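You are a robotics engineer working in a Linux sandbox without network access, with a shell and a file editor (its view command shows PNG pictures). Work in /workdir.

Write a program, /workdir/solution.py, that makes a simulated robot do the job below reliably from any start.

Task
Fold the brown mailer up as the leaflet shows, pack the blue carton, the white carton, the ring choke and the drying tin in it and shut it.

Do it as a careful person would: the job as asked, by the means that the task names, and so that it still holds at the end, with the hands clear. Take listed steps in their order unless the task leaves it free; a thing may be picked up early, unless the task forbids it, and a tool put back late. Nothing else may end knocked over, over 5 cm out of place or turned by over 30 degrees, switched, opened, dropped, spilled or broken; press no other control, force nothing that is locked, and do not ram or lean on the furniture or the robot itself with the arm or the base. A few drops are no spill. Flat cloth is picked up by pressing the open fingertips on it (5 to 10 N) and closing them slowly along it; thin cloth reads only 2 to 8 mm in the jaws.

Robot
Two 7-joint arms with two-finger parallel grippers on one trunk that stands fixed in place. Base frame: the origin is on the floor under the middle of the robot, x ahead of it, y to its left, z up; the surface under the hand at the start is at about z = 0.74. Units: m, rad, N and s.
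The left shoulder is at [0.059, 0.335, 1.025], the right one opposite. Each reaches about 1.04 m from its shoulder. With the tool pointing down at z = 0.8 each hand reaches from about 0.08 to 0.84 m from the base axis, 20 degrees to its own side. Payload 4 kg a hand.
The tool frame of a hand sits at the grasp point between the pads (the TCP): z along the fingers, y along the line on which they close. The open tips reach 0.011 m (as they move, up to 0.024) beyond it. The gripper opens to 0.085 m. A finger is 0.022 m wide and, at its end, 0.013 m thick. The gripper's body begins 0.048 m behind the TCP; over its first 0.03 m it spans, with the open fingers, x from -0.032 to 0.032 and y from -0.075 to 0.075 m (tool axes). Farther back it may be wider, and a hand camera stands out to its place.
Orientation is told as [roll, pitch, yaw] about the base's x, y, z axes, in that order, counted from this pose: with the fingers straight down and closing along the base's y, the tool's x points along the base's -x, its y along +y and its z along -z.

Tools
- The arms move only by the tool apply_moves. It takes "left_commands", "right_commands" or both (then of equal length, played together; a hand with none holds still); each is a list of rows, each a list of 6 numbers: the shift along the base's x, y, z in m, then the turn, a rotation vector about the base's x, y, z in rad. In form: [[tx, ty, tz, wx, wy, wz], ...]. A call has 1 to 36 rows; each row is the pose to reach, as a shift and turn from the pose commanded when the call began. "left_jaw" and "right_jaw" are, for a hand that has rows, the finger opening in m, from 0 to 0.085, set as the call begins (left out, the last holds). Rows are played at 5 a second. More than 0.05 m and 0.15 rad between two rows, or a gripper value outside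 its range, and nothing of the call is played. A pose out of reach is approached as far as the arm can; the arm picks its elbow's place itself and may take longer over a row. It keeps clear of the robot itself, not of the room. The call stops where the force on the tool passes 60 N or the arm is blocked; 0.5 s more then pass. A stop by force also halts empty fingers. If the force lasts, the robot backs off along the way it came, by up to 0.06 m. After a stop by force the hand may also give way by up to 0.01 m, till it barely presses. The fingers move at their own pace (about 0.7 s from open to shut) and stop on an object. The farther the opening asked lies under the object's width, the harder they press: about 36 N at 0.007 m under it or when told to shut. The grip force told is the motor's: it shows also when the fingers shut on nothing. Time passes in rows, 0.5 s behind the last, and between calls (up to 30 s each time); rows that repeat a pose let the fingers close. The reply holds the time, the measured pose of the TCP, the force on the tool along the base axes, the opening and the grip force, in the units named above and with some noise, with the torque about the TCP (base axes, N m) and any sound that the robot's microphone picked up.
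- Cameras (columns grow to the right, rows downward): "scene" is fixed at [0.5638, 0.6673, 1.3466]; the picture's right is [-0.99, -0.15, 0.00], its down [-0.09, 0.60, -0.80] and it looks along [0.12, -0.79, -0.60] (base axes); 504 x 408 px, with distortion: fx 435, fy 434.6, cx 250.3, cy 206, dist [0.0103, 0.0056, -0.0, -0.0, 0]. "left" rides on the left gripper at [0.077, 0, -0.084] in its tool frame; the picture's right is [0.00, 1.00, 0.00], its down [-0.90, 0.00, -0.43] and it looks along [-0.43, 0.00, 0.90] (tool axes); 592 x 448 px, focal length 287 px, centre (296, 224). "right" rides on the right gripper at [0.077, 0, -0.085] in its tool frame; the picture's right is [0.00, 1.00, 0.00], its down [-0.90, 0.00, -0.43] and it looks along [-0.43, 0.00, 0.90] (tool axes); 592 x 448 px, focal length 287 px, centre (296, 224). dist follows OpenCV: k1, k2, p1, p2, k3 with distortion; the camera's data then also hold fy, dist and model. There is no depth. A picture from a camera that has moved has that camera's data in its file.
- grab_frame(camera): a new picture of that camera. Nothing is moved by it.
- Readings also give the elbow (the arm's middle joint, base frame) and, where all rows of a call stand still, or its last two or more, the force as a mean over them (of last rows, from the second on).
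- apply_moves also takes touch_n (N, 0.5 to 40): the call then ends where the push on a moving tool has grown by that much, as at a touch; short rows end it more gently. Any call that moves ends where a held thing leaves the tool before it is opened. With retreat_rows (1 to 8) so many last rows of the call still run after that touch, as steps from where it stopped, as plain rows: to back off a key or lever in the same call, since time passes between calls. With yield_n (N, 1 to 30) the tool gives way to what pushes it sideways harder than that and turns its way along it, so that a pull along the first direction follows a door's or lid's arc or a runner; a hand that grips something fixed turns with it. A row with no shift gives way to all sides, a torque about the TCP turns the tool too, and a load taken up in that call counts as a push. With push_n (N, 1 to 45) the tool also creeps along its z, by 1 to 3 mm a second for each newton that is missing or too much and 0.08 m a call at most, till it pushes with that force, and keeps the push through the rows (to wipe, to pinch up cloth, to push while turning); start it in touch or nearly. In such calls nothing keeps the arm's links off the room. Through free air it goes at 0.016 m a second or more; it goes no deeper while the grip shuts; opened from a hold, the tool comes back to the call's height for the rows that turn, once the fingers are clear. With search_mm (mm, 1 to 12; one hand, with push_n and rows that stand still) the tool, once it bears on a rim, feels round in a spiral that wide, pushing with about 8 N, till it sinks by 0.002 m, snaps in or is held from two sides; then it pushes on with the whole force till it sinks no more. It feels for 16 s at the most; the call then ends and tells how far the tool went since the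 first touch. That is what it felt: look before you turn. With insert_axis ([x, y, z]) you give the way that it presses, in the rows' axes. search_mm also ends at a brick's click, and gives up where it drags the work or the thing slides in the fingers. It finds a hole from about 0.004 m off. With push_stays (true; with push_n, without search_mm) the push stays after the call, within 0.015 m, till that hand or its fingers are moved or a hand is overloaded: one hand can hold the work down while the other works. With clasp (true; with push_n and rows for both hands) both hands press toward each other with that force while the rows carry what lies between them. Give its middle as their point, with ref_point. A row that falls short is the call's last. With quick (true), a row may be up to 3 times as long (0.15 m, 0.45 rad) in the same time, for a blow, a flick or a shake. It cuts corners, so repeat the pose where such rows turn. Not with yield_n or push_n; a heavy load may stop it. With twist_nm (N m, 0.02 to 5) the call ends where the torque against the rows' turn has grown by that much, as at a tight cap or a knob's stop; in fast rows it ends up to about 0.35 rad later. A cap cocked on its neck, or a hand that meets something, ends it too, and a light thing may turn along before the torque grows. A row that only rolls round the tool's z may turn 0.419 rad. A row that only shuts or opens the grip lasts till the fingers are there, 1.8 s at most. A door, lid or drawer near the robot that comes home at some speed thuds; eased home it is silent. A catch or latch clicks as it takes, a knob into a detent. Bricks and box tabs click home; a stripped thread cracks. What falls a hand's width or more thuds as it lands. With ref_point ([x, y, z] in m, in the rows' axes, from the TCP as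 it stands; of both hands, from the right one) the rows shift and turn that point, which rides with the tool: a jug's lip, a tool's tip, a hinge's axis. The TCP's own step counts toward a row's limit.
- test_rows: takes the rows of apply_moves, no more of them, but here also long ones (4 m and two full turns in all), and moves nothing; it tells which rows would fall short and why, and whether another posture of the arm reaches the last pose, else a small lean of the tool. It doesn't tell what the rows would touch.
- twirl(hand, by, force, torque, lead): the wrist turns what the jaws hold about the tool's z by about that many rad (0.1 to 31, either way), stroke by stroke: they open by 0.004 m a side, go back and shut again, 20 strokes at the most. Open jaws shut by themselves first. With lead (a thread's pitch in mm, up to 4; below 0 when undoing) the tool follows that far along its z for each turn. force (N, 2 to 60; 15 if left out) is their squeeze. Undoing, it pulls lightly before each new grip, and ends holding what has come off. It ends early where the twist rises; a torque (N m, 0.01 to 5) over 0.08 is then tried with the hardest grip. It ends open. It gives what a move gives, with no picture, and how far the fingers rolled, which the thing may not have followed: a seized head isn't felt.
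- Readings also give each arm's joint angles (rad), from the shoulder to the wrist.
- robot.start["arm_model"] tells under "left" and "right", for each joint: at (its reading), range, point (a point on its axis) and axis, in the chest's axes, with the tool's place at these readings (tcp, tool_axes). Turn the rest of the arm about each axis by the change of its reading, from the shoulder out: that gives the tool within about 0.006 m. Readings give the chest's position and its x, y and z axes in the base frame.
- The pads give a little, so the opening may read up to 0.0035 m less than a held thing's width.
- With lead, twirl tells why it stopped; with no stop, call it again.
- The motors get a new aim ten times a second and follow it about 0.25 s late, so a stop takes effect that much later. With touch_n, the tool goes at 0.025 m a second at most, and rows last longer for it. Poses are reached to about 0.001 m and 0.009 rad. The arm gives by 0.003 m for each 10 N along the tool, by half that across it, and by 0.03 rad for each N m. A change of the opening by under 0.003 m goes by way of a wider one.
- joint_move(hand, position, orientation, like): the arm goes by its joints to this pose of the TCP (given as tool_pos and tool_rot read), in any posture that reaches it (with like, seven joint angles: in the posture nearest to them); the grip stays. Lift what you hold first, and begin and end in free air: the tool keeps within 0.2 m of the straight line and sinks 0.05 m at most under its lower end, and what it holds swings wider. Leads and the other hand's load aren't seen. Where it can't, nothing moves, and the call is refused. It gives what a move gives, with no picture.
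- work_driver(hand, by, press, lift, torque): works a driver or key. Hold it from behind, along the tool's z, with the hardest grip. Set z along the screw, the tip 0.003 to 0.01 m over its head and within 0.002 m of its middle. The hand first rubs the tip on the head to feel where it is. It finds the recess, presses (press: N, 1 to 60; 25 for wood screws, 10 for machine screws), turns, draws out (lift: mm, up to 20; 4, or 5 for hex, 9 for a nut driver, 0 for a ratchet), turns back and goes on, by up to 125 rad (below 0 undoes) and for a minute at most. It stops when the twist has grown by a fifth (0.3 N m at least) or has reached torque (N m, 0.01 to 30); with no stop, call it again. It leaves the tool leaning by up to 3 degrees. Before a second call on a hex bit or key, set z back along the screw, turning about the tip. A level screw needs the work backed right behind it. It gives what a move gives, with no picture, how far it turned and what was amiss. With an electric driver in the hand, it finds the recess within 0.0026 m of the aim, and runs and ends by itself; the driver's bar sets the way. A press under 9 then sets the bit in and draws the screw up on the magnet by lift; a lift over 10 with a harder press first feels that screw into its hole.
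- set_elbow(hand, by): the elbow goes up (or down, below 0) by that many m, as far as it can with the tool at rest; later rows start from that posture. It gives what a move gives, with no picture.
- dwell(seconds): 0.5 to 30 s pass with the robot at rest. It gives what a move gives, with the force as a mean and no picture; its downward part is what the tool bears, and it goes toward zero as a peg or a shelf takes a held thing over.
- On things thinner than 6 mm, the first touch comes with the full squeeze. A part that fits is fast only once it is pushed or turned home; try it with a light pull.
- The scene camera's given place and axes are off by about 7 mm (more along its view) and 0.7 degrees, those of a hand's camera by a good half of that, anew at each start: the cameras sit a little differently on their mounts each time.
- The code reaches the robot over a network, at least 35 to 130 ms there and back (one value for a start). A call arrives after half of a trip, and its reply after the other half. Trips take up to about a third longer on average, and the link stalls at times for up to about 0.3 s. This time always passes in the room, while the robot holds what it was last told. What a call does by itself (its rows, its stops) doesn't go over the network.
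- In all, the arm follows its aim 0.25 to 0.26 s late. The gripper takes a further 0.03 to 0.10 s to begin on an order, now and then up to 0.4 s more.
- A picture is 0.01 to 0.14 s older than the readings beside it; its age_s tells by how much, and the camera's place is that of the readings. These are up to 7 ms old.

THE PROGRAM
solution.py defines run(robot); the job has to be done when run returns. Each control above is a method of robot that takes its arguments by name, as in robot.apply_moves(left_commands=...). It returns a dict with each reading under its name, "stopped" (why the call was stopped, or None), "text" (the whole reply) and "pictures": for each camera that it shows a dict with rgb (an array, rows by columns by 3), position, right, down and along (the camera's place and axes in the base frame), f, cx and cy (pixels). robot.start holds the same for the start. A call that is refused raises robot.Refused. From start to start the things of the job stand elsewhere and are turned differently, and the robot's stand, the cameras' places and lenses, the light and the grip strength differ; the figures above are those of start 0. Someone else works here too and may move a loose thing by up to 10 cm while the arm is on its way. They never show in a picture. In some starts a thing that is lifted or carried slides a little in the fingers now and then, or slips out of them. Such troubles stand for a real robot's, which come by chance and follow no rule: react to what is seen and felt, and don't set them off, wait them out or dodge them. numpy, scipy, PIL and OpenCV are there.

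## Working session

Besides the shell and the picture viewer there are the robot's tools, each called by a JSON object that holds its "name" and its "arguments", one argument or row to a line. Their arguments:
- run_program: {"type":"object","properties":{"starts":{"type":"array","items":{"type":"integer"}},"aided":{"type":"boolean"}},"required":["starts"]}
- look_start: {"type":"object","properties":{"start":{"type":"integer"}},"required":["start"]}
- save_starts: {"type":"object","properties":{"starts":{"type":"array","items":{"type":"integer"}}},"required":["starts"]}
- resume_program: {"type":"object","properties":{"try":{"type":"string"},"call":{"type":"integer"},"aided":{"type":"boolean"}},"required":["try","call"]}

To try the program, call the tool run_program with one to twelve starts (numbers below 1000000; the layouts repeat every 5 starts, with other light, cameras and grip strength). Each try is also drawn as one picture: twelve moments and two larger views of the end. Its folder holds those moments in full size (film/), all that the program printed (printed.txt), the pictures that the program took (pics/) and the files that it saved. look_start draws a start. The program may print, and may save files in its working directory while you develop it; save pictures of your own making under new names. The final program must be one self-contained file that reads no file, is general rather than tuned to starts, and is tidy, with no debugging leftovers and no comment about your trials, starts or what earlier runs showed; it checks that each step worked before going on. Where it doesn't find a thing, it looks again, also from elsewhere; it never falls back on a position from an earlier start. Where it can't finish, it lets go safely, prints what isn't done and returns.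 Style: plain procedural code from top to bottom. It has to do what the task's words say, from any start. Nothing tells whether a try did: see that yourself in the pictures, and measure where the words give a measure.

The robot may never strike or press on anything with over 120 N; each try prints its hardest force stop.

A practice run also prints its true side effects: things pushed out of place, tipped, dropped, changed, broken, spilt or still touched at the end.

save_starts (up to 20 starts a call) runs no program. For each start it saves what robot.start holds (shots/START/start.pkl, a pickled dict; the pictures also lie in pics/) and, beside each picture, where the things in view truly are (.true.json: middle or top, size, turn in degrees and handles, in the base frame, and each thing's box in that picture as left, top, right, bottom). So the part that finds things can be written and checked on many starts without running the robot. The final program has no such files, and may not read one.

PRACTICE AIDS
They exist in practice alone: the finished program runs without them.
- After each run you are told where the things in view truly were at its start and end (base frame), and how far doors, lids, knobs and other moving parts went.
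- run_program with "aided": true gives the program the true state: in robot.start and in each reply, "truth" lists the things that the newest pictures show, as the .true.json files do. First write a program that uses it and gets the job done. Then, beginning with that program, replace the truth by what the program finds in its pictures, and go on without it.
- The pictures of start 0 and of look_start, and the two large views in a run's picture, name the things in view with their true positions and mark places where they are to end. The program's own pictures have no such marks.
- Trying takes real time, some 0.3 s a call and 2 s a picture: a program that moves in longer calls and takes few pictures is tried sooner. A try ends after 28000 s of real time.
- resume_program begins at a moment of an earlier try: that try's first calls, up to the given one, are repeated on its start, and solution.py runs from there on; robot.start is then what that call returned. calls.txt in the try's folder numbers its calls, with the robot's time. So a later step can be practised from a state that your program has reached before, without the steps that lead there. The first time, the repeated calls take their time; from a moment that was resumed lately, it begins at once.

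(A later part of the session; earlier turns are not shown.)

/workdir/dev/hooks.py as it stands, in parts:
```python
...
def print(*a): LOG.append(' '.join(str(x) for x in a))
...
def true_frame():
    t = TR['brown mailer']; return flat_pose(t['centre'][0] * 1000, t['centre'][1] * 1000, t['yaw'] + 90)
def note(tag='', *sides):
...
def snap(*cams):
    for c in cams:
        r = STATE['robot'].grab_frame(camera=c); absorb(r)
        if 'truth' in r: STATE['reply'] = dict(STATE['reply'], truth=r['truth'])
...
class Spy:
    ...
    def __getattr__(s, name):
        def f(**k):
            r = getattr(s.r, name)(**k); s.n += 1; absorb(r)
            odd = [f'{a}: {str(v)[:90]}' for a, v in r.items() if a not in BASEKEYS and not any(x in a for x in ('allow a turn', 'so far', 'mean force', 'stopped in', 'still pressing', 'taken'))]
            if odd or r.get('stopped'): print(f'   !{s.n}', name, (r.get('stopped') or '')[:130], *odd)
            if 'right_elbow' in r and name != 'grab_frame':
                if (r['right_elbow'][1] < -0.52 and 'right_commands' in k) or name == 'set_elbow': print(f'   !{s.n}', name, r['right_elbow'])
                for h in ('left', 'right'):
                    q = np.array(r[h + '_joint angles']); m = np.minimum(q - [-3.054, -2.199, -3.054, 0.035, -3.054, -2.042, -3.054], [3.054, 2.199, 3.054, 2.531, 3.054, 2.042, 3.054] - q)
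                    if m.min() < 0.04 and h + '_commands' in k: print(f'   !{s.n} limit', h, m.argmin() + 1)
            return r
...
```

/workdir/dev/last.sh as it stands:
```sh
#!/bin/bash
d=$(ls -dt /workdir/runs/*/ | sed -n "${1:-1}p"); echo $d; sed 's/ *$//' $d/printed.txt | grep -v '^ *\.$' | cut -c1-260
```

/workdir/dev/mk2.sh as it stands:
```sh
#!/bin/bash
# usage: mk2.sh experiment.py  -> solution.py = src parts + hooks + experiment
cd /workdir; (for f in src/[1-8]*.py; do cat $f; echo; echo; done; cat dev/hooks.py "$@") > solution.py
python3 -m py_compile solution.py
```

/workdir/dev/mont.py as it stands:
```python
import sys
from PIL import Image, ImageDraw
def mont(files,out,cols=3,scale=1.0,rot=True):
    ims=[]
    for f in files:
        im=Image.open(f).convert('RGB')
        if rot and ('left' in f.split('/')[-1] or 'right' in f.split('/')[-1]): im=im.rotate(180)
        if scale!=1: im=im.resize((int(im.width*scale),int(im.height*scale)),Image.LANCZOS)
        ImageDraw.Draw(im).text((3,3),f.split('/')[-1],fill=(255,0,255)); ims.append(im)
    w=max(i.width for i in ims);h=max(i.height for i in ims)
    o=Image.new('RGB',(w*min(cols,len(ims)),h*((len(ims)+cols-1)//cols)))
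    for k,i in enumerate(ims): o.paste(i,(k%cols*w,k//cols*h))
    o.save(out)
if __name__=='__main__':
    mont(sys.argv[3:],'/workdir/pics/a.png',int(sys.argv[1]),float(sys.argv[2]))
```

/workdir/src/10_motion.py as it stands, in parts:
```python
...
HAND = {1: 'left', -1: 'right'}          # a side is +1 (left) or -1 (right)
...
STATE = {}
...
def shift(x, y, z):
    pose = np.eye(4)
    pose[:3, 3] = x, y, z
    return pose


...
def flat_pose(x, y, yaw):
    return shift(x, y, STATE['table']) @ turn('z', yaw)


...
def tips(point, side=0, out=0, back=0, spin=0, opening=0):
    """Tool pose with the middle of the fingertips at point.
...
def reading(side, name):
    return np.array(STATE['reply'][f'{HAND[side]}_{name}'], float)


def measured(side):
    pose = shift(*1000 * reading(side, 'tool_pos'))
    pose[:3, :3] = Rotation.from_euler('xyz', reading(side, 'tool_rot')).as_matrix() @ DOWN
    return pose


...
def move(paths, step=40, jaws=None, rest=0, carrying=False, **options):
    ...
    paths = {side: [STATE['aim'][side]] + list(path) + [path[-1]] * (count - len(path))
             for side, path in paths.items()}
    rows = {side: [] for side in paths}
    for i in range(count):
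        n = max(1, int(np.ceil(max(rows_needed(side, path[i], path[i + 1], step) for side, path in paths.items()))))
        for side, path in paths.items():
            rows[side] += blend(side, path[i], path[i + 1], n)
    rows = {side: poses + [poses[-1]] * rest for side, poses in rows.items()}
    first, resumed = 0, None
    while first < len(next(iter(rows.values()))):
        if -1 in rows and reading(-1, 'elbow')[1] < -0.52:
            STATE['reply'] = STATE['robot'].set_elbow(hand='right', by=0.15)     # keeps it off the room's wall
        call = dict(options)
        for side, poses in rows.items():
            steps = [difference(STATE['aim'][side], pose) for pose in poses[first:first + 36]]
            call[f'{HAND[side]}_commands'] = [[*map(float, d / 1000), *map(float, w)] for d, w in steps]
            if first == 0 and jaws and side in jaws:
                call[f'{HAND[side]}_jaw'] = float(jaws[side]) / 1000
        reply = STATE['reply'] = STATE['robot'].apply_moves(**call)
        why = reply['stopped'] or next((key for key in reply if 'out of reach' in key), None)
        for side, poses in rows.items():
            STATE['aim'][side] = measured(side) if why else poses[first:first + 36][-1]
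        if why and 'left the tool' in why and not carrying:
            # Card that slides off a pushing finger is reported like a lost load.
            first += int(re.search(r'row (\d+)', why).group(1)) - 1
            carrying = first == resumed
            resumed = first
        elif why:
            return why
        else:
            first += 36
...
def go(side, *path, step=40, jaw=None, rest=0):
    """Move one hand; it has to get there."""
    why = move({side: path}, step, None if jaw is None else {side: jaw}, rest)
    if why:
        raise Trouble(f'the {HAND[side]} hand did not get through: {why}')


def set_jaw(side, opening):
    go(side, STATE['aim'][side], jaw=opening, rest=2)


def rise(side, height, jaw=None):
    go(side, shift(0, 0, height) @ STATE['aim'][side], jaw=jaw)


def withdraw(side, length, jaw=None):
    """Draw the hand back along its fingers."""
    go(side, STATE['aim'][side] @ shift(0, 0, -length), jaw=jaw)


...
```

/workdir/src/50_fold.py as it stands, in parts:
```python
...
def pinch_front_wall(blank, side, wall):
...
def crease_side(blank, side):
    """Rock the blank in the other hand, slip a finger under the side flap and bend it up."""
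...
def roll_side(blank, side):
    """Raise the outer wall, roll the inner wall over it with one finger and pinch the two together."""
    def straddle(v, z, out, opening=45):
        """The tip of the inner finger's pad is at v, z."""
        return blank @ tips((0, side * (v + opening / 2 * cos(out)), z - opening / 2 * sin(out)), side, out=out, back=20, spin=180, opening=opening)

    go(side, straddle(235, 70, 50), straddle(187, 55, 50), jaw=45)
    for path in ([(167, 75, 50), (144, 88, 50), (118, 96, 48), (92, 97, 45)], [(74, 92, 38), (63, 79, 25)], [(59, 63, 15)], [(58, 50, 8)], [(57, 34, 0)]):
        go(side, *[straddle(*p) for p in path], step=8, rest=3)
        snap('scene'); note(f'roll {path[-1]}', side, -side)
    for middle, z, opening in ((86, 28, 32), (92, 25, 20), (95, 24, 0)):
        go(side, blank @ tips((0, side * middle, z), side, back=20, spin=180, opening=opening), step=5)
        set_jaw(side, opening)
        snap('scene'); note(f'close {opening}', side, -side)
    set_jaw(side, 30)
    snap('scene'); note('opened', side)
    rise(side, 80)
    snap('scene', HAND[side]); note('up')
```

{"name": "resume_program", "arguments": {
  "try": "runs/021_start2",
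  "call": 97,
  "aided": true
}}

```text
start 2: the program ran to its end; ended at 272 s after 39 calls; force stops 0; side effects: sp box left front ear is still touched; sp box left back ear is still touched; sp box right side is still touched; sp box right inner is still touched; picture: runs/022_start2/film.png
truly, at the start (base frame, m): brown mailer middle [0.602, 0.003, 0.741], turned -96.0 degrees; blue carton middle [0.609, -0.319, 0.751], turned -85.0 degrees; brown mailer inside top [0.606, 0.002, 0.743], turned -96.0 degrees; white carton middle [0.649, 0.289, 0.751], turned -58.0 degrees; ring choke middle [0.727, 0.217, 0.75], turned -57.0 degrees; drying tin middle [0.731, -0.298, 0.75], turned -84.0 degrees; brown mailer right inner wall middle [0.581, -0.188, 0.741], turned to 0.0 degrees (shut 90.0, open 0.0); brown mailer right wall top middle [0.585, -0.156, 0.741], turned to 0.0 degrees (shut 90.0, open 0.0); brown mailer right front ear middle [0.503, -0.108, 0.741], turned to -0.0 degrees (shut 90.0, open 0.0); brown mailer right outer wall middle [0.588, -0.124, 0.741], turned to -0.0 degrees (shut 90.0, open 0.0); brown mailer left front ear middle [0.529, 0.133, 0.741], turned to -0.0 degrees (shut 90.0, open 0.0); brown mailer left inner wall middle [0.623, 0.193, 0.741], turned to 0.0 degrees (shut 90.0, open 0.0); brown mailer left wall top middle [0.62, 0.162, 0.741], turned to 0.0 degrees (shut 90.0, open 0.0); brown mailer left outer wall middle [0.616, 0.13, 0.741], turned to -0.0 degrees (shut 90.0, open 0.0); brown mailer right back ear middle [0.675, -0.127, 0.741], turned to 0.0 degrees (shut 90.0, open 0.0); brown mailer front wall middle [0.515, 0.012, 0.741], turned to 0.0 degrees (shut 90.0, open 0.0)
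truly, at the end (base frame, m): brown mailer middle [0.554, -0.016, 0.768], turned -90.0 degrees; blue carton middle [0.609, -0.319, 0.751], turned -85.0 degrees; brown mailer inside top [0.558, -0.016, 0.77], turned -90.0 degrees; white carton middle [0.649, 0.289, 0.751], turned -58.0 degrees; ring choke middle [0.727, 0.217, 0.75], turned -57.0 degrees; drying tin middle [0.731, -0.298, 0.75], turned -84.0 degrees; brown mailer right wall top middle [0.554, -0.103, 0.853], turned to 48.6 degrees (shut 90.0, open 0.0); brown mailer right inner wall middle [0.554, -0.076, 0.839], turned to 70.0 degrees (shut 90.0, open 0.0); brown mailer right outer wall middle [0.554, -0.108, 0.823], turned to 80.7 degrees (shut 90.0, open 0.0); brown mailer right front ear middle [0.519, -0.101, 0.822], turned to 88.2 degrees (shut 90.0, open 0.0); brown mailer left back ear middle [0.587, 0.09, 0.77], turned to 75.2 degrees (shut 90.0, open 0.0); brown mailer left front ear middle [0.517, 0.088, 0.771], turned to 78.4 degrees (shut 90.0, open 0.0); brown mailer right back ear middle [0.588, -0.101, 0.82], turned to 88.7 degrees (shut 90.0, open 0.0); brown mailer left outer wall middle [0.553, 0.108, 0.742], turned to 13.2 degrees (shut 90.0, open 0.0); brown mailer left lid wing middle [0.615, 0.119, 0.853], turned to 0.8 degrees (shut 90.0, open 0.0); brown mailer left wall top middle [0.552, 0.141, 0.742], turned to 1.3 degrees (shut 90.0, open 0.0)
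truly, parts that move: brown mailer right inner wall turns from 90 (shut) to 0 (open) degrees: 0 at the start, 0 to 110.7 on the way, 70 at the end; brown mailer right wall top turns from 90 (shut) to 0 (open) degrees: 0 at the start, -0.1 to 77.5 on the way, 48.6 at the end; brown mailer right front ear turns from 90 (shut) to 0 (open) degrees: -0 at the start, -0 to 147.5 on the way, 88.2 at the end; brown mailer right outer wall turns from 90 (shut) to 0 (open) degrees: -0 at the start, -0 to 90.4 on the way, 80.7 at the end; brown mailer left front ear turns from 90 (shut) to 0 (open) degrees: -0 at the start, -0 to 86.8 on the way, 78.4 at the end; brown mailer left inner wall turns from 90 (shut) to 0 (open) degrees: 0 at the start, 0 to 0.4 on the way, 0.4 at the end; brown mailer left wall top turns from 90 (shut) to 0 (open) degrees: 0 at the start, 0 to 1.3 on the way, 1.3 at the end; brown mailer left outer wall turns from 90 (shut) to 0 (open) degrees: -0 at the start, -0 to 13.2 on the way, 13.2 at the end
                                                                                                                                                                                                                                                                                                                                                                                                                                                                                                                                                                                                                                                                                                                                                                                                                                                                                                                                                                                                                                                                                                                                                                                                                                                                                                                                                                                                                    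                                                                                                                                                                                                                                                                                                                                                                                                                                                                                                                                                                                                                                                                                                                                                                                                                                                                                                                                                                                                                                                                                                                                                                              .
```

```bash
cd /workdir && dev/last.sh 1
```

```text
/workdir/runs/022_start2/
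[4] 232s free | BW=67 FW=74 LBE=81 LFE=85 RBE=82 RFE=84 ROW=45 RWT=4 M[555, 3, 741] y0 t0
[7] 236s ears 70 | l [0, 100, 60] F[-0.1, 1.4, 9.6] w72.0 e0.31 | BW=71 FW=78 LBE=81 LFE=85 ROW=45 RWT=4 M[555, 3, 741] y0 t0
[9] 238s ears 50 | l [-1, 99, 54] F[-0.2, 0.4, 6.7] w52.2 e0.31 | BW=83 FW=90 LBE=80 LFE=86 RWT=4 M[555, 3, 741] y0 t0
[11] 240s ears 30 | l [-1, 99, 49] F[-0.3, 0.0, 7.0] w30.7 e0.31 | BW=91 FW=92 LBE=81 LFE=86 RWT=4 M[555, 3, 741] y0 t0
[13] 242s ears 14 | l [-1, 99, 46] F[0.0, 0.4, 8.0] w13.3 e0.31 | BW=92 FW=92 LBE=81 LFE=85 RWT=4 M[555, 3, 741] y0 t0
[16] 250s roll (92, 97, 45) | r [1, -107, 81] F[-0.2, -1.6, 0.6] w44.6 e-0.38 | l [0, 100, 46] F[-0.0, 1.5, 8.7] w13.3 e0.31 | LBE=81 LFE=86 LOW=2 RBE=90 RFE=90 RIW=9 RLW=-3 ROW=90 RWT=13 M[555, 3, 744] y0 t1
[18] 253s roll (63, 79, 25) | r [-1, -82, 69] F[-0.3, -2.0, 2.0] w45.3 e-0.29 | l [-1, 99, 46] F[-0.1, 0.3, 8.4] w13.3 e0.31 | LBE=82 LFE=87 RBE=90 RFE=90 RIW=12 RLW=-2 ROW=90 RWT=57 M[554, 4, 741] y0 t0
[20] 254s roll (59, 63, 15) | r [-1, -79, 58] F[-1.1, -1.4, 3.3] w45.9 e-0.20 | l [-1, 99, 46] F[-0.0, 0.6, 8.6] w13.3 e0.31 | LBE=82 LFE=87 RBE=90 RFE=90 RIW=27 RLW=-2 ROW=90 RWT=67 M[554, 4, 741] y0 t0
[22] 256s roll (58, 50, 8) | r [-1, -79, 48] F[-0.5, 0.3, 2.3] w45.4 e-0.13 | l [-1, 99, 46] F[-0.1, 0.2, 8.8] w13.3 e0.31 | LBE=82 LFE=87 RBE=90 RFE=90 RIW=44 ROW=90 RWT=69 M[554, 4, 741] y0 t0
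[24] 258s roll (57, 34, 0) | r [0, -78, 34] F[0.1, 0.3, 1.9] w45.4 e-0.07 | l [-1, 99, 46] F[-0.2, 0.5, 8.8] w13.3 e0.31 | LBE=82 LFE=87 RBE=90 RFE=90 RIW=61 ROW=90 RWT=71 M[554, 4, 741] y0 t0
[27] 261s close 32 | r [-1, -84, 28] F[-0.4, 1.1, 0.9] w33.5 e-0.07 | l [-1, 99, 46] F[0.1, 0.4, 8.9] w13.3 e0.31 | LBE=82 LFE=87 RBE=90 RFE=90 RIW=70 ROW=88 RWT=78 M[554, 4, 741] y0 t0
[30] 264s close 20 | r [0, -91, 25] F[-0.4, 1.2, 0.3] w19.8 e-0.08 | l [-1, 99, 46] F[-0.1, 0.4, 8.6] w13.3 e0.31 | LBE=82 LFE=86 RBE=90 RFE=90 RIW=90 ROW=89 RWT=75 M[554, 3, 742] y0 t0
   !31 apply_moves stopped in row 1 (right hand): the held thing left the tool; the commanded pose is now the measured one
[34] 268s close 0 | r [0, -95, 23] F[0.0, -1.7, 1.4] w9.0 e-0.08 | l [0, 99, 48] F[-0.2, 0.4, 3.6] w13.9 e0.31 | LBE=80 LFE=86 RBE=90 RFE=90 RIW=111 ROW=90 RWT=69 M[554, 3, 742] y0 t0
[36] 270s opened | r [0, -94, 24] F[-0.4, 0.5, 0.9] w30.7 e-0.08 | LBE=81 LFE=87 RBE=90 RFE=89 RIW=96 ROW=89 RWT=67 M[554, 3, 741] y0 t0
[39] 272s up | LBE=75 LFE=78 LOW=13 RBE=89 RFE=88 RIW=70 ROW=81 RWT=49 M[554, -16, 768] y0 t15
```

```bash
cd /workdir && python3 - <<'EOF'
p='src/10_motion.py'; s=open(p).read()
old=s[s.index("        for side, poses in rows.items():\n            STATE['aim'][side] = measured(side) if why"):s.index("        if why and 'left the tool'")]
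new='''        for side, poses in rows.items():
            STATE['aim'][side] = poses[first:first + 36][-1]
        if why:
            # A stop makes both hands give up their aims.
            for side in HAND:
                rows.setdefault(side, [STATE['aim'][side]] * total)
                STATE['aim'][side] = measured(side)
'''
s=s.replace(old,new)
s=s.replace("    first, resumed = 0, None\n    while first < len(next(iter(rows.values()))):","    first, resumed, total = 0, None, len(next(iter(rows.values())))\n    while first < total:")
open(p,'w').write(s)
EOF
tail -12 runs/022_start2/calls.txt
cat > dev/x3.py <<'EOF'
def main(robot):
    snap('scene'); B = STATE['B'] = true_frame()
    side = -1
    rise(1, -2)
    for k in range(4):
        go(side, shift(0, 0, -3) @ STATE['aim'][side], step=1.5, rest=3); snap('scene'); note('down', side, -side)
    set_jaw(side, 14); snap('scene'); note('opened', side)
    set_jaw(side, 30); snap('scene'); note('opened', side)
    rise(side, 80); snap('scene', 'right'); note('up')
    rise(1, 80); snap('scene', 'left'); note('up')
EOF
dev/mk2.sh dev/x3.py
```

```text
125 262.5 s apply_moves
126 264.2 s apply_moves
127 264.3 s grab_frame
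128 265.5 s apply_moves
129 266.3 s apply_moves
130 267.8 s apply_moves
131 267.9 s grab_frame
132 269.6 s apply_moves
133 269.8 s grab_frame
134 271.6 s apply_moves
135 271.7 s grab_frame
136 271.8 s grab_frame
```

{"name": "resume_program", "arguments": {
  "try": "runs/022_start2",
  "call": 130,
  "aided": true
}}

```text
start 2: the program ran to its end; ended at 283 s after 20 calls; force stops 0; side effects: none; picture: runs/023_start2/film.png
truly, at the start (base frame, m): brown mailer middle [0.602, 0.003, 0.741], turned -96.0 degrees; blue carton middle [0.609, -0.319, 0.751], turned -85.0 degrees; brown mailer inside top [0.606, 0.002, 0.743], turned -96.0 degrees; white carton middle [0.649, 0.289, 0.751], turned -58.0 degrees; ring choke middle [0.727, 0.217, 0.75], turned -57.0 degrees; drying tin middle [0.731, -0.298, 0.75], turned -84.0 degrees; brown mailer right inner wall middle [0.581, -0.188, 0.741], turned to 0.0 degrees (shut 90.0, open 0.0); brown mailer right wall top middle [0.585, -0.156, 0.741], turned to 0.0 degrees (shut 90.0, open 0.0); brown mailer right front ear middle [0.503, -0.108, 0.741], turned to -0.0 degrees (shut 90.0, open 0.0); brown mailer right outer wall middle [0.588, -0.124, 0.741], turned to -0.0 degrees (shut 90.0, open 0.0); brown mailer left front ear middle [0.529, 0.133, 0.741], turned to -0.0 degrees (shut 90.0, open 0.0); brown mailer left inner wall middle [0.623, 0.193, 0.741], turned to 0.0 degrees (shut 90.0, open 0.0); brown mailer left wall top middle [0.62, 0.162, 0.741], turned to 0.0 degrees (shut 90.0, open 0.0); brown mailer left outer wall middle [0.616, 0.13, 0.741], turned to -0.0 degrees (shut 90.0, open 0.0); brown mailer right back ear middle [0.675, -0.127, 0.741], turned to 0.0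 degrees (shut 90.0, open 0.0); brown mailer front wall middle [0.515, 0.012, 0.741], turned to 0.0 degrees (shut 90.0, open 0.0)
truly, at the end (base frame, m): brown mailer middle [0.554, 0.0, 0.741], turned -90.0 degrees; blue carton middle [0.609, -0.319, 0.751], turned -85.0 degrees; brown mailer inside top [0.558, 0.0, 0.743], turned -90.0 degrees; white carton middle [0.649, 0.289, 0.751], turned -58.0 degrees; ring choke middle [0.727, 0.217, 0.75], turned -57.0 degrees; drying tin middle [0.731, -0.298, 0.75], turned -84.0 degrees; brown mailer right inner wall middle [0.554, -0.107, 0.803], turned to 65.9 degrees (shut 90.0, open 0.0); brown mailer right wall top middle [0.554, -0.135, 0.79], turned to 43.3 degrees (shut 90.0, open 0.0); brown mailer right front ear middle [0.513, -0.098, 0.775], turned to 84.5 degrees (shut 90.0, open 0.0); brown mailer left lid wing middle [0.636, 0.108, 0.856], turned to 0.8 degrees (shut 90.0, open 0.0); brown mailer right lid wing middle [0.638, -0.108, 0.856], turned to -1.4 degrees (shut 90.0, open 0.0); brown mailer right back ear middle [0.593, -0.099, 0.774], turned to 81.9 degrees (shut 90.0, open 0.0); brown mailer right outer wall middle [0.554, -0.117, 0.764], turned to 51.2 degrees (shut 90.0, open 0.0); brown mailer left front ear middle [0.512, 0.098, 0.775], turned to 82.5 degrees (shut 90.0, open 0.0); brown mailer left back ear middle [0.593, 0.101, 0.774], turned to 76.6 degrees (shut 90.0, open 0.0); brown mailer lid middle [0.636, 0.0, 0.855], turned to -0.5 degrees (shut 90.0, open 0.0)
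truly, parts that move: brown mailer right inner wall turns from 90 (shut) to 0 (open) degrees: 0 at the start, 0 to 111.1 on the way, 65.9 at the end; brown mailer right wall top turns from 90 (shut) to 0 (open) degrees: 0 at the start, 0 to 77.5 on the way, 43.3 at the end; brown mailer right front ear turns from 90 (shut) to 0 (open) degrees: -0 at the start, -0 to 90 on the way, 84.5 at the end; brown mailer right outer wall turns from 90 (shut) to 0 (open) degrees: -0 at the start, -0 to 90.4 on the way, 51.2 at the end; brown mailer left front ear turns from 90 (shut) to 0 (open) degrees: -0 at the start, -0 to 87.3 on the way, 82.5 at the end; brown mailer left inner wall turns from 90 (shut) to 0 (open) degrees: 0 at the start, 0 to 0.4 on the way, 0.4 at the end; brown mailer left wall top turns from 90 (shut) to 0 (open) degrees: 0 at the start, 0 to 1.1 on the way, 1 at the end; brown mailer left outer wall turns from 90 (shut) to 0 (open) degrees: -0 at the start, -0 to 1.6 on the way, 0.9 at the end
                                                                                                                                                                                                                                                                                                                                                                                                                                                                                                                                                                                                                                                                                                                                                                                                                                                                                                                                                                                                                                                                                                                                                                                                                                                                                                                                                                                                                            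                                                                                                                                                                                                                                                                                                                                                                                                                                                                                                                                                                                                                                                                                                                                                                                                                                                                                                                                                                                                                                                                                                                                                                      .
```

```bash
cd /workdir && dev/last.sh 1
```

```text
/workdir/runs/023_start2/
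[4] 270s down | r [1, -95, 23] F[-1.7, -1.8, 6.0] w9.1 e-0.08 | l [1, 99, 47] F[-0.2, 0.4, 5.6] w13.0 e0.31 | FW=88 LBE=81 LFE=87 RBE=90 RFE=90 RIW=111 ROW=90 RWT=69 M[554, 4, 741] y0 t0
[6] 272s down | r [1, -94, 23] F[-2.9, -3.6, 11.6] w9.1 e-0.08 | l [1, 99, 47] F[-0.1, 0.6, 5.5] w13.0 e0.31 | FW=88 LBE=81 LFE=87 RBE=90 RFE=90 RIW=111 ROW=90 RWT=69 M[554, 4, 741] y0 t0
[8] 274s down | r [1, -94, 23] F[-5.0, -3.5, 17.1] w9.1 e-0.08 | l [1, 99, 47] F[-0.1, 0.5, 5.4] w13.0 e0.31 | FW=88 LBE=81 LFE=87 RBE=90 RFE=90 RIW=111 ROW=90 RWT=69 M[554, 4, 741] y0 t0
[10] 276s down | r [1, -94, 23] F[-7.2, -4.2, 23.2] w9.1 e-0.08 | l [1, 99, 47] F[0.3, 0.5, 5.4] w13.0 e0.31 | FW=88 LBE=81 LFE=87 RBE=90 RFE=90 RIW=111 ROW=90 RWT=69 M[554, 4, 741] y0 t0
[12] 278s opened | r [1, -94, 24] F[-0.1, 1.2, 0.4] w14.7 e-0.08 | FW=88 LBE=81 LFE=87 RBE=90 RFE=90 RIW=107 ROW=90 RWT=68 M[554, 3, 741] y0 t0
[14] 280s opened | r [0, -94, 25] F[0.3, 0.7, 0.6] w29.8 e-0.08 | FW=88 LBE=81 LFE=87 RBE=90 RFE=89 RIW=98 ROW=89 RWT=66 M[554, 3, 741] y0 t0
[17] 281s up | LBE=77 LFE=83 RFE=85 RIW=66 ROW=51 RWT=43 M[554, 0, 741] y0 t0
[20] 282s up | LBE=77 LFE=82 RBE=82 RFE=84 RIW=66 ROW=51 RWT=43 M[554, 0, 741] y0 t0
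```

```bash
cd /workdir && sed -n 115,124p runs/022_start2/calls.txt | tr '\n' ';'
cat > dev/x3.py <<'EOF'
def main(robot):
    snap('scene'); B = STATE['B'] = true_frame()
    side = -1
    rise(1, -2)
    def P(u, v, z, back, w): return B @ tips((u, side * v, z), side, back=back, spin=180, opening=w)
    for a in ((15, 86, 30, 30, 32), (25, 91, 26, 35, 22)):
        go(side, P(*a), step=5, jaw=a[-1], rest=3); snap('scene'); note(a, side, -side)
    for z in (21, 17, 13, 10):
        go(side, P(25, 91, z, 35, 22), step=2, rest=3); snap('scene'); note(z, side, -side)
        if reading(side, 'force')[2] > 14: break
    for v, w in ((94, 14), (95, 9)):
        go(side, P(25, v, z, 35, 22), step=2, jaw=w, rest=3); snap('scene'); note(w, side, -side)
    set_jaw(side, 22); snap('scene'); note('opened', side); print(STATE['reply']['text'][:900].replace('\n', ' ;'))
    rise(side, 80); snap('scene', 'right'); note('up')
EOF
dev/mk2.sh dev/x3.py
```

```text
115 252.8 s grab_frame;116 254.5 s apply_moves;117 254.6 s grab_frame;118 256.2 s apply_moves;119 256.4 s grab_frame;120 258.0 s apply_moves;121 258.1 s grab_frame;122 259.2 s apply_moves;123 260.8 s apply_moves;124 261.0 s grab_frame;
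```

{"name": "resume_program", "arguments": {
  "try": "runs/022_start2",
  "call": 120,
  "aided": true
}}

```text
start 2: the program ran to its end; ended at 278 s after 25 calls; force stops 0; side effects: sp box left front ear is still touched; sp box left back ear is still touched; picture: runs/024_start2/film.png
truly, at the start (base frame, m): brown mailer middle [0.602, 0.003, 0.741], turned -96.0 degrees; blue carton middle [0.609, -0.319, 0.751], turned -85.0 degrees; brown mailer inside top [0.606, 0.002, 0.743], turned -96.0 degrees; white carton middle [0.649, 0.289, 0.751], turned -58.0 degrees; ring choke middle [0.727, 0.217, 0.75], turned -57.0 degrees; drying tin middle [0.731, -0.298, 0.75], turned -84.0 degrees; brown mailer right inner wall middle [0.581, -0.188, 0.741], turned to 0.0 degrees (shut 90.0, open 0.0); brown mailer right wall top middle [0.585, -0.156, 0.741], turned to 0.0 degrees (shut 90.0, open 0.0); brown mailer right front ear middle [0.503, -0.108, 0.741], turned to -0.0 degrees (shut 90.0, open 0.0); brown mailer right outer wall middle [0.588, -0.124, 0.741], turned to -0.0 degrees (shut 90.0, open 0.0); brown mailer left front ear middle [0.529, 0.133, 0.741], turned to -0.0 degrees (shut 90.0, open 0.0); brown mailer left inner wall middle [0.623, 0.193, 0.741], turned to 0.0 degrees (shut 90.0, open 0.0); brown mailer left wall top middle [0.62, 0.162, 0.741], turned to 0.0 degrees (shut 90.0, open 0.0); brown mailer left outer wall middle [0.616, 0.13, 0.741], turned to -0.0 degrees (shut 90.0, open 0.0); brown mailer right back ear middle [0.675, -0.127, 0.741], turned to 0.0 degrees (shut 90.0, open 0.0); brown mailer front wall middle [0.515, 0.012, 0.741], turned to 0.0 degrees (shut 90.0, open 0.0)
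truly, at the end (base frame, m): brown mailer middle [0.561, 0.004, 0.741], turned -88.0 degrees; blue carton middle [0.609, -0.319, 0.751], turned -85.0 degrees; brown mailer inside top [0.565, 0.005, 0.743], turned -88.0 degrees; white carton middle [0.649, 0.289, 0.751], turned -58.0 degrees; ring choke middle [0.727, 0.217, 0.75], turned -57.0 degrees; drying tin middle [0.731, -0.298, 0.75], turned -84.0 degrees; brown mailer right wall top middle [0.564, -0.091, 0.8], turned to 77.9 degrees (shut 90.0, open 0.0); brown mailer left front ear middle [0.525, 0.1, 0.769], turned to 85.2 degrees (shut 90.0, open 0.0); brown mailer left back ear middle [0.591, 0.104, 0.769], turned to 80.9 degrees (shut 90.0, open 0.0); brown mailer right lid wing middle [0.625, -0.102, 0.858], turned to -1.4 degrees (shut 90.0, open 0.0); brown mailer left outer wall middle [0.556, 0.132, 0.742], turned to 0.5 degrees (shut 90.0, open 0.0); brown mailer right inner wall middle [0.564, -0.087, 0.772], turned to 101.2 degrees (shut 90.0, open 0.0); brown mailer left lid wing middle [0.617, 0.115, 0.858], turned to 0.8 degrees (shut 90.0, open 0.0); brown mailer right outer wall middle [0.564, -0.094, 0.771], turned to 89.6 degrees (shut 90.0, open 0.0); brown mailer right back ear middle [0.597, -0.09, 0.769], turned to 89.5 degrees (shut 90.0, open 0.0); brown mailer right front ear middle [0.531, -0.092, 0.769], turned to 89.5 degrees (shut 90.0, open 0.0)
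truly, parts that move: brown mailer right inner wall turns from 90 (shut) to 0 (open) degrees: 0 at the start, 0 to 104.6 on the way, 101.2 at the end; brown mailer right wall top turns from 90 (shut) to 0 (open) degrees: 0 at the start, 0 to 85.9 on the way, 77.9 at the end; brown mailer right front ear turns from 90 (shut) to 0 (open) degrees: -0 at the start, -0 to 90 on the way, 89.5 at the end; brown mailer right outer wall turns from 90 (shut) to 0 (open) degrees: -0 at the start, -0 to 90.4 on the way, 89.6 at the end; brown mailer left front ear turns from 90 (shut) to 0 (open) degrees: -0 at the start, -0 to 87.1 on the way, 85.2 at the end; brown mailer left inner wall turns from 90 (shut) to 0 (open) degrees: 0 at the start, 0 to 0.4 on the way, 0.4 at the end; brown mailer left wall top turns from 90 (shut) to 0 (open) degrees: 0 at the start, 0 to 1.1 on the way, 1 at the end; brown mailer left outer wall turns from 90 (shut) to 0 (open) degrees: -0 at the start, -0 to 1.6 on the way, 0.5 at the end
                                                                                                                                                                                                                                                                                                                                                                                                                                                                                                                                                                                                                                                                                                                                                                                                                                                                                                                                                                                                                                                                                                                                                                                                                                                                                                                                                                                                                           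                                                                                                                                                                                                                                                                                                                                                                                                                                                                                                                                                                                                                                                                                                                                                                                                                                                                                                                                                                                                                                                                                                                                                                       .
```

```bash
cd /workdir && dev/last.sh 1
```

```text
/workdir/runs/024_start2/
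   !3 apply_moves stopped in row 5 (right hand): the held thing left the tool; the commanded pose is now the measured one
[5] 262s (15, 86, 30, 30, 32) | r [14, -85, 29] F[-1.4, 1.4, -0.9] w33.0 e-0.08 | l [2, 98, 46] F[-0.5, 0.4, 5.9] w13.1 e0.31 | FW=91 LBE=83 LFE=87 RBE=89 RFE=89 RIW=73 ROW=88 RWT=77 M[557, 4, 742] y1 t0
[7] 263s (25, 91, 26, 35, 22) | r [24, -90, 25] F[-1.0, 1.7, 1.3] w22.0 e-0.10 | l [2, 97, 47] F[-0.5, 0.1, 6.7] w13.1 e0.30 | BW=91 LBE=84 LFE=87 RBE=90 RFE=90 RIW=79 ROW=89 RWT=86 M[560, 4, 741] y2 t0
[9] 265s 21 | r [25, -90, 23] F[-0.8, 1.4, 4.0] w22.7 e-0.10 | l [2, 97, 47] F[-0.9, 0.0, 7.1] w13.1 e0.30 | BW=91 LBE=84 LFE=87 RBE=90 RFE=90 RIW=79 ROW=89 RWT=86 M[560, 4, 741] y2 t0
[11] 267s 17 | r [26, -90, 21] F[-1.1, 1.8, 5.9] w23.8 e-0.10 | l [2, 97, 47] F[-0.6, -0.0, 6.9] w12.8 e0.30 | BW=91 LBE=84 LFE=87 RBE=90 RFE=90 RIW=79 ROW=89 RWT=86 M[560, 4, 741] y2 t0
[13] 269s 13 | r [26, -89, 18] F[-0.1, 1.7, 7.6] w23.9 e-0.10 | l [2, 97, 47] F[-0.7, -0.1, 6.5] w12.8 e0.30 | BW=91 LBE=84 LFE=87 RBE=90 RFE=90 RIW=81 ROW=89 RWT=84 M[560, 4, 741] y2 t0
[15] 271s 10 | r [26, -89, 16] F[-0.2, 2.2, 8.8] w24.4 e-0.10 | l [2, 97, 47] F[-0.3, 0.0, 7.3] w12.8 e0.30 | BW=91 LBE=84 LFE=87 RBE=90 RFE=90 RIW=82 ROW=90 RWT=83 M[560, 4, 741] y2 t0
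[17] 272s 14 | r [26, -90, 16] F[-1.7, 2.5, 9.6] w18.2 e-0.11 | l [2, 98, 47] F[-0.5, -0.3, 6.9] w12.8 e0.30 | BW=91 LBE=83 LFE=87 RBE=90 RFE=90 RIW=97 ROW=90 RWT=74 M[560, 4, 741] y2 t0
   !18 apply_moves stopped in row 4 (right hand): the held thing left the tool; the commanded pose is now the measured one
[20] 275s 9 | r [26, -94, 12] F[0.6, -2.1, 3.4] w10.0 e-0.10 | l [2, 98, 47] F[0.7, 0.1, 6.3] w13.4 e0.31 | BW=89 LBE=81 LFE=85 RBE=90 RFE=90 RIW=104 ROW=90 RWT=76 M[561, 4, 741] y2 t0
[22] 277s opened | r [25, -94, 10] F[0.1, -0.2, 1.2] w21.4 e-0.11 | BW=89 LBE=81 LFE=85 RBE=90 RFE=90 RIW=101 ROW=90 RWT=78 M[561, 4, 741] y2 t0
time: 276.7 ;left_tool_pos: [0.5561, 0.1041, 0.8115] ;left_tool_rot: [-0.005, 0.091, 1.566] ;left_force: [1.2, 0.3, 7.3] ;left_mean force: [0.78, 0.39, 7.09] ;left_torque: [0.03, 0.02, -0.03] ;left_gripper_width: 0.0134 ;left_grasp_force: 0.0 ;left_joint angle
[25] 278s up | LBE=81 LFE=85 RBE=90 RFE=90 RIW=101 ROW=90 RWT=78 M[561, 4, 741] y2 t0
```

```bash
cd /workdir && tail -4 runs/024_start2/calls.txt | tr '\n' ';'
python3 - <<'EOF'
p='dev/hooks.py'; s=open(p).read()
s=s.replace("            if odd or r.get('stopped'):","            odd += [l[:100] for l in r.get('text', '').split('\\n') if any(w in l.lower() for w in ('click', 'sound', 'thud', 'heard', 'crack'))]\n            if odd or r.get('stopped'):")
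open(p,'w').write(s)
EOF
cat > dev/x3.py <<'EOF'
def main(robot):
    rise(1, 60); go(1, flat_pose(552, 0, 0) @ tips((0, 200, 150), 1, out=10, spin=90))
    snap('scene', 'right'); B = STATE['B'] = true_frame(); note('free')
    side = -1
    def P(z): return B @ tips((0, side * 93, z), side, back=12, spin=180)
    go(side, P(80), jaw=0)
    for z in (64, 60, 57, 54, 51):
        go(side, P(z), step=3, rest=3); snap('scene'); note(z, side)
    print(STATE['reply']['text'][600:].replace('\n', ' ;'))
    rise(side, 80); snap('scene', 'right'); note('up')
EOF
dev/mk2.sh dev/x3.py
```

```text
142 276.8 s grab_frame;143 278.0 s apply_moves;144 278.1 s grab_frame;145 278.3 s grab_frame;
```

{"name": "resume_program", "arguments": {
  "try": "runs/024_start2",
  "call": 143,
  "aided": true
}}

```text
start 2: the program ran to its end; ended at 292 s after 18 calls; force stops 0; side effects: none; picture: runs/025_start2/film.png
truly, at the start (base frame, m): brown mailer middle [0.602, 0.003, 0.741], turned -96.0 degrees; blue carton middle [0.609, -0.319, 0.751], turned -85.0 degrees; brown mailer inside top [0.606, 0.002, 0.743], turned -96.0 degrees; white carton middle [0.649, 0.289, 0.751], turned -58.0 degrees; ring choke middle [0.727, 0.217, 0.75], turned -57.0 degrees; drying tin middle [0.731, -0.298, 0.75], turned -84.0 degrees; brown mailer right inner wall middle [0.581, -0.188, 0.741], turned to 0.0 degrees (shut 90.0, open 0.0); brown mailer right wall top middle [0.585, -0.156, 0.741], turned to 0.0 degrees (shut 90.0, open 0.0); brown mailer right front ear middle [0.503, -0.108, 0.741], turned to -0.0 degrees (shut 90.0, open 0.0); brown mailer right outer wall middle [0.588, -0.124, 0.741], turned to -0.0 degrees (shut 90.0, open 0.0); brown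 mailer left front ear middle [0.529, 0.133, 0.741], turned to -0.0 degrees (shut 90.0, open 0.0); brown mailer left inner wall middle [0.623, 0.193, 0.741], turned to 0.0 degrees (shut 90.0, open 0.0); brown mailer left wall top middle [0.62, 0.162, 0.741], turned to 0.0 degrees (shut 90.0, open 0.0); brown mailer left outer wall middle [0.616, 0.13, 0.741], turned to -0.0 degrees (shut 90.0, open 0.0); brown mailer right back ear middle [0.675, -0.127, 0.741], turned to 0.0 degrees (shut 90.0, open 0.0); brown mailer front wall middle [0.515, 0.012, 0.741], turned to 0.0 degrees (shut 90.0, open 0.0)
truly, at the end (base frame, m): brown mailer middle [0.559, 0.004, 0.741], turned -88.0 degrees; blue carton middle [0.609, -0.319, 0.751], turned -85.0 degrees; brown mailer inside top [0.563, 0.004, 0.743], turned -88.0 degrees; white carton middle [0.649, 0.289, 0.751], turned -58.0 degrees; ring choke middle [0.727, 0.217, 0.75], turned -57.0 degrees; drying tin middle [0.731, -0.298, 0.75], turned -84.0 degrees; brown mailer right lid wing middle [0.636, -0.102, 0.857], turned to -1.4 degrees (shut 90.0, open 0.0); brown mailer right wall top middle [0.562, -0.092, 0.8], turned to 81.4 degrees (shut 90.0, open 0.0); brown mailer right inner wall middle [0.562, -0.088, 0.772], turned to 97.8 degrees (shut 90.0, open 0.0); brown mailer right outer wall middle [0.562, -0.095, 0.771], turned to 89.5 degrees (shut 90.0, open 0.0); brown mailer lid middle [0.632, 0.006, 0.856], turned to -0.6 degrees (shut 90.0, open 0.0); brown mailer right back ear middle [0.598, -0.09, 0.772], turned to 89.5 degrees (shut 90.0, open 0.0); brown mailer left lid wing middle [0.628, 0.114, 0.857], turned to 0.8 degrees (shut 90.0, open 0.0); brown mailer tuck flap middle [0.641, 0.006, 0.938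], turned to -0.0 degrees (shut 90.0, open 0.0); brown mailer front wall middle [0.497, 0.002, 0.77], turned to 83.7 degrees (shut 90.0, open 0.0); brown mailer left inner wall middle [0.553, 0.195, 0.743], turned to 0.4 degrees (shut 90.0, open 0.0)
truly, parts that move: brown mailer right inner wall turns from 90 (shut) to 0 (open) degrees: 0 at the start, 0 to 104.6 on the way, 97.8 at the end; brown mailer right wall top turns from 90 (shut) to 0 (open) degrees: 0 at the start, 0 to 85.9 on the way, 81.4 at the end; brown mailer right front ear turns from 90 (shut) to 0 (open) degrees: -0 at the start, -0 to -0 on the way, -0 at the end; brown mailer right outer wall turns from 90 (shut) to 0 (open) degrees: -0 at the start, -0 to 90.4 on the way, 89.5 at the end; brown mailer left front ear turns from 90 (shut) to 0 (open) degrees: -0 at the start, -0 to 87.1 on the way, 84.5 at the end; brown mailer left inner wall turns from 90 (shut) to 0 (open) degrees: 0 at the start, 0 to 0.4 on the way, 0.4 at the end; brown mailer left wall top turns from 90 (shut) to 0 (open) degrees: 0 at the start, 0 to 1.1 on the way, 1 at the end; brown mailer left outer wall turns from 90 (shut) to 0 (open) degrees: -0 at the start, -0 to 0.9 on the way, 0.5 at the end
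                                                                                                                                                                                                                                                                                                                                                                                                                                                                                                                                                                                                                                                                                                                                                                                                                                                                                                                                                                                                                                                                                                                                                                                                                                                                                                                                                                                                                                                                                                                                                                                                                                                                                                                                                                                                                                                                                                                                                                                                                                                                                                                                                                                                                                                                                                                                                                                                                                                                                                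                                                                                                  .
```

```bash
cd /workdir && dev/last.sh 1; d=$(ls -dt runs/*/ | head -1); python3 dev/mont.py 2 1.0 $d/pics/*right.png
```

```text
/workdir/runs/025_start2/
[4] 280s free | BW=83 FW=91 RBE=90 RIW=101 ROW=90 RWT=78 M[560, 4, 741] y2 t0
[7] 284s 64 | r [1, -93, 65] F[0.2, 0.2, 0.3] w0.0 e-0.10 | BW=83 FW=90 RBE=90 RIW=101 ROW=90 RWT=78 M[560, 4, 741] y2 t0
[9] 286s 60 | r [1, -92, 64] F[-0.3, -0.1, 5.6] w0.0 e-0.10 | BW=84 FW=84 RBE=90 RIW=100 ROW=90 RWT=80 M[560, 4, 741] y2 t0
   !10 apply_moves  heard: click, click heard: click, click
[11] 288s 57 | r [1, -92, 64] F[-2.7, -1.2, 10.7] w0.0 e-0.10 | BW=84 FW=84 RBE=90 RIW=98 ROW=90 RWT=81 M[560, 4, 741] y2 t0
[13] 289s 54 | r [1, -92, 64] F[-3.1, -1.1, 15.0] w0.0 e-0.10 | BW=84 FW=84 RBE=90 RIW=98 ROW=90 RWT=81 M[560, 4, 741] y2 t0
[15] 291s 51 | r [1, -91, 63] F[-4.8, -1.8, 20.4] w0.0 e-0.10 | BW=84 FW=84 RBE=91 RIW=98 ROW=90 RWT=81 M[560, 5, 741] y2 t0
909, 0.773, 0.67, 1.66, -0.592, 0.705, 0.028] ;right_elbow: [0.2467, -0.0989, 1.3238] ;right joints allow a turn about the tool's z of: [3.491, -4.363] ;chest position: [-0.0006, -0.0001, 1.0245] ;chest axes: [[1.0, 0.0, 0.0005], [0.0, 1.0, 0.0], [-0.0005, 0.0
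[18] 292s up | FW=84 RBE=90 RIW=98 ROW=90 RWT=81 M[559, 4, 741] y2 t0
```

View /workdir/pics/a.png

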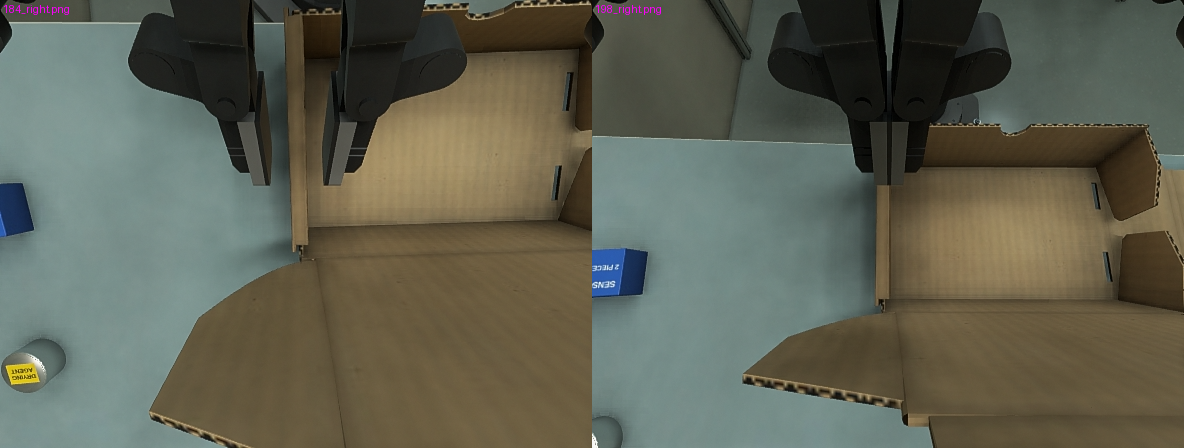

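```bash
cd /workdir && python3 - <<'EOF'
p='src/50_fold.py'; s=open(p).read()
i=s.index("    for middle, z, opening in ((86, 28, 32)")
s=s[:i]+'''    for middle, z, opening in ((86, 28, 32), (91, 22, 22), (93, 16, 14), (95, 12, 9)):
        go(side, blank @ tips((0, side * middle, z + 2), side, back=20, spin=180, opening=opening), step=3, jaw=opening, rest=3)
        snap('scene'); note(f'close {opening}', side, -side)
    set_jaw(side, 22)
    rise(side, 70)
    snap('scene'); note('up')


def press_side(blank, side):
    """Press on the rolled wall till its tabs click home."""
    def press(z):
        return blank @ tips((0, side * 92, z), side, back=15, spin=180)

    go(side, press(80), jaw=0, rest=3)
    go(side, press(66), step=8)
    for z in (60, 57, 54):
        go(side, press(z), step=2, rest=3)
        snap('scene'); note(f'press {z}', side, -side)
    rise(side, 60)
'''
open(p,'w').write(s)
EOF
cat > dev/x3.py <<'EOF'
def main(robot):
    rise(1, -2)
    snap('scene'); B = STATE['B'] = true_frame(); note('free')
    press_side(B, -1); snap('right'); note('up')
    rise(1, 60); snap('right', 'left'); note('released')
    B = STATE['B'] = true_frame(); side = 1
    go(1, B @ tips((0, 220, 150), 1, out=30, spin=90))
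    pinch_front_wall(B, -side, 88)
    crease_side(B, side); roll_side(B, side); press_side(B, side); snap('left'); note('up')
    withdraw(-side, 0, jaw=30); withdraw(-side, 70); snap('left', 'right'); note('done')
EOF
dev/mk2.sh dev/x3.py
```

```text
(no output)
```

{"name": "resume_program", "arguments": {
  "try": "runs/024_start2",
  "call": 143,
  "aided": true
}}

```text
start 2: the program ran to its end; ended at 356 s after 65 calls; force stops 0; side effects: none; picture: runs/026_start2/film.png
truly, at the start (base frame, m): brown mailer middle [0.602, 0.003, 0.741], turned -96.0 degrees; blue carton middle [0.609, -0.319, 0.751], turned -85.0 degrees; brown mailer inside top [0.606, 0.002, 0.743], turned -96.0 degrees; white carton middle [0.649, 0.289, 0.751], turned -58.0 degrees; ring choke middle [0.727, 0.217, 0.75], turned -57.0 degrees; drying tin middle [0.731, -0.298, 0.75], turned -84.0 degrees; brown mailer right inner wall middle [0.581, -0.188, 0.741], turned to 0.0 degrees (shut 90.0, open 0.0); brown mailer right wall top middle [0.585, -0.156, 0.741], turned to 0.0 degrees (shut 90.0, open 0.0); brown mailer right front ear middle [0.503, -0.108, 0.741], turned to -0.0 degrees (shut 90.0, open 0.0); brown mailer right outer wall middle [0.588, -0.124, 0.741], turned to -0.0 degrees (shut 90.0, open 0.0); brown mailer left front ear middle [0.529, 0.133, 0.741], turned to -0.0 degrees (shut 90.0, open 0.0); brown mailer left inner wall middle [0.623, 0.193, 0.741], turned to 0.0 degrees (shut 90.0, open 0.0); brown mailer left wall top middle [0.62, 0.162, 0.741], turned to 0.0 degrees (shut 90.0, open 0.0); brown mailer left outer wall middle [0.616, 0.13, 0.741], turned to -0.0 degrees (shut 90.0, open 0.0); brown mailer right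 back ear middle [0.675, -0.127, 0.741], turned to 0.0 degrees (shut 90.0, open 0.0); brown mailer front wall middle [0.515, 0.012, 0.741], turned to 0.0 degrees (shut 90.0, open 0.0)
truly, at the end (base frame, m): brown mailer middle [0.561, 0.004, 0.741], turned -88.0 degrees; brown mailer inside top [0.565, 0.004, 0.743], turned -88.0 degrees; white carton middle [0.649, 0.289, 0.751], turned -58.0 degrees; ring choke middle [0.727, 0.217, 0.75], turned -57.0 degrees; brown mailer left inner wall middle [0.557, 0.123, 0.808], turned to 35.1 degrees (shut 90.0, open 0.0); brown mailer left lid wing middle [0.621, 0.114, 0.858], turned to 0.7 degrees (shut 90.0, open 0.0); brown mailer right wall top middle [0.564, -0.091, 0.8], turned to 80.3 degrees (shut 90.0, open 0.0); brown mailer right front ear middle [0.53, -0.092, 0.77], turned to 89.5 degrees (shut 90.0, open 0.0); brown mailer front wall middle [0.501, 0.002, 0.77], turned to 87.7 degrees (shut 90.0, open 0.0); brown mailer right inner wall middle [0.564, -0.088, 0.772], turned to 98.9 degrees (shut 90.0, open 0.0); brown mailer left wall top middle [0.556, 0.144, 0.784], turned to 57.7 degrees (shut 90.0, open 0.0); brown mailer right outer wall middle [0.565, -0.095, 0.771], turned to 89.6 degrees (shut 90.0, open 0.0); brown mailer left front ear middle [0.524, 0.1, 0.77], turned to 85.2 degrees (shut 90.0, open 0.0); brown mailer left back ear middle [0.592, 0.103, 0.77], turned to 83.8 degrees (shut 90.0, open 0.0); brown mailer left outer wall middle [0.557, 0.123, 0.761], turned to 42.7 degrees (shut 90.0, open 0.0); brown mailer lid middle [0.625, 0.006, 0.857], turned to -0.7 degrees (shut 90.0, open 0.0)
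truly, parts that move: brown mailer right inner wall turns from 90 (shut) to 0 (open) degrees: 0 at the start, 0 to 101.2 on the way, 98.9 at the end; brown mailer right wall top turns from 90 (shut) to 0 (open) degrees: 0 at the start, 0 to 80.3 on the way, 80.3 at the end; brown mailer right front ear turns from 90 (shut) to 0 (open) degrees: -0 at the start, -0 to 89.5 on the way, 89.5 at the end; brown mailer right outer wall turns from 90 (shut) to 0 (open) degrees: -0 at the start, -0 to 89.7 on the way, 89.6 at the end; brown mailer left front ear turns from 90 (shut) to 0 (open) degrees: -0 at the start, -0 to 90 on the way, 85.2 at the end; brown mailer left inner wall turns from 90 (shut) to 0 (open) degrees: 0 at the start, 0 to 63.8 on the way, 35.1 at the end; brown mailer left wall top turns from 90 (shut) to 0 (open) degrees: 0 at the start, 0 to 99.3 on the way, 57.7 at the end; brown mailer left outer wall turns from 90 (shut) to 0 (open) degrees: -0 at the start, -0 to 90.4 on the way, 42.7 at the end
                                                                                                                                                                                                                                                                                                                                                                                                                                                                                                                                                                                                                                                                                                                                                                                                                                                                                                                                                                                                                                                                                                                                                                                                                                                                                                                                                                                                                    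                                                                                                                                                                                                                                                                                                                                                                                                                                                                                                                                                                                                                                                                                                                                                                                                                                                                                                                                                                                                                                                                                                                                                                              .
```

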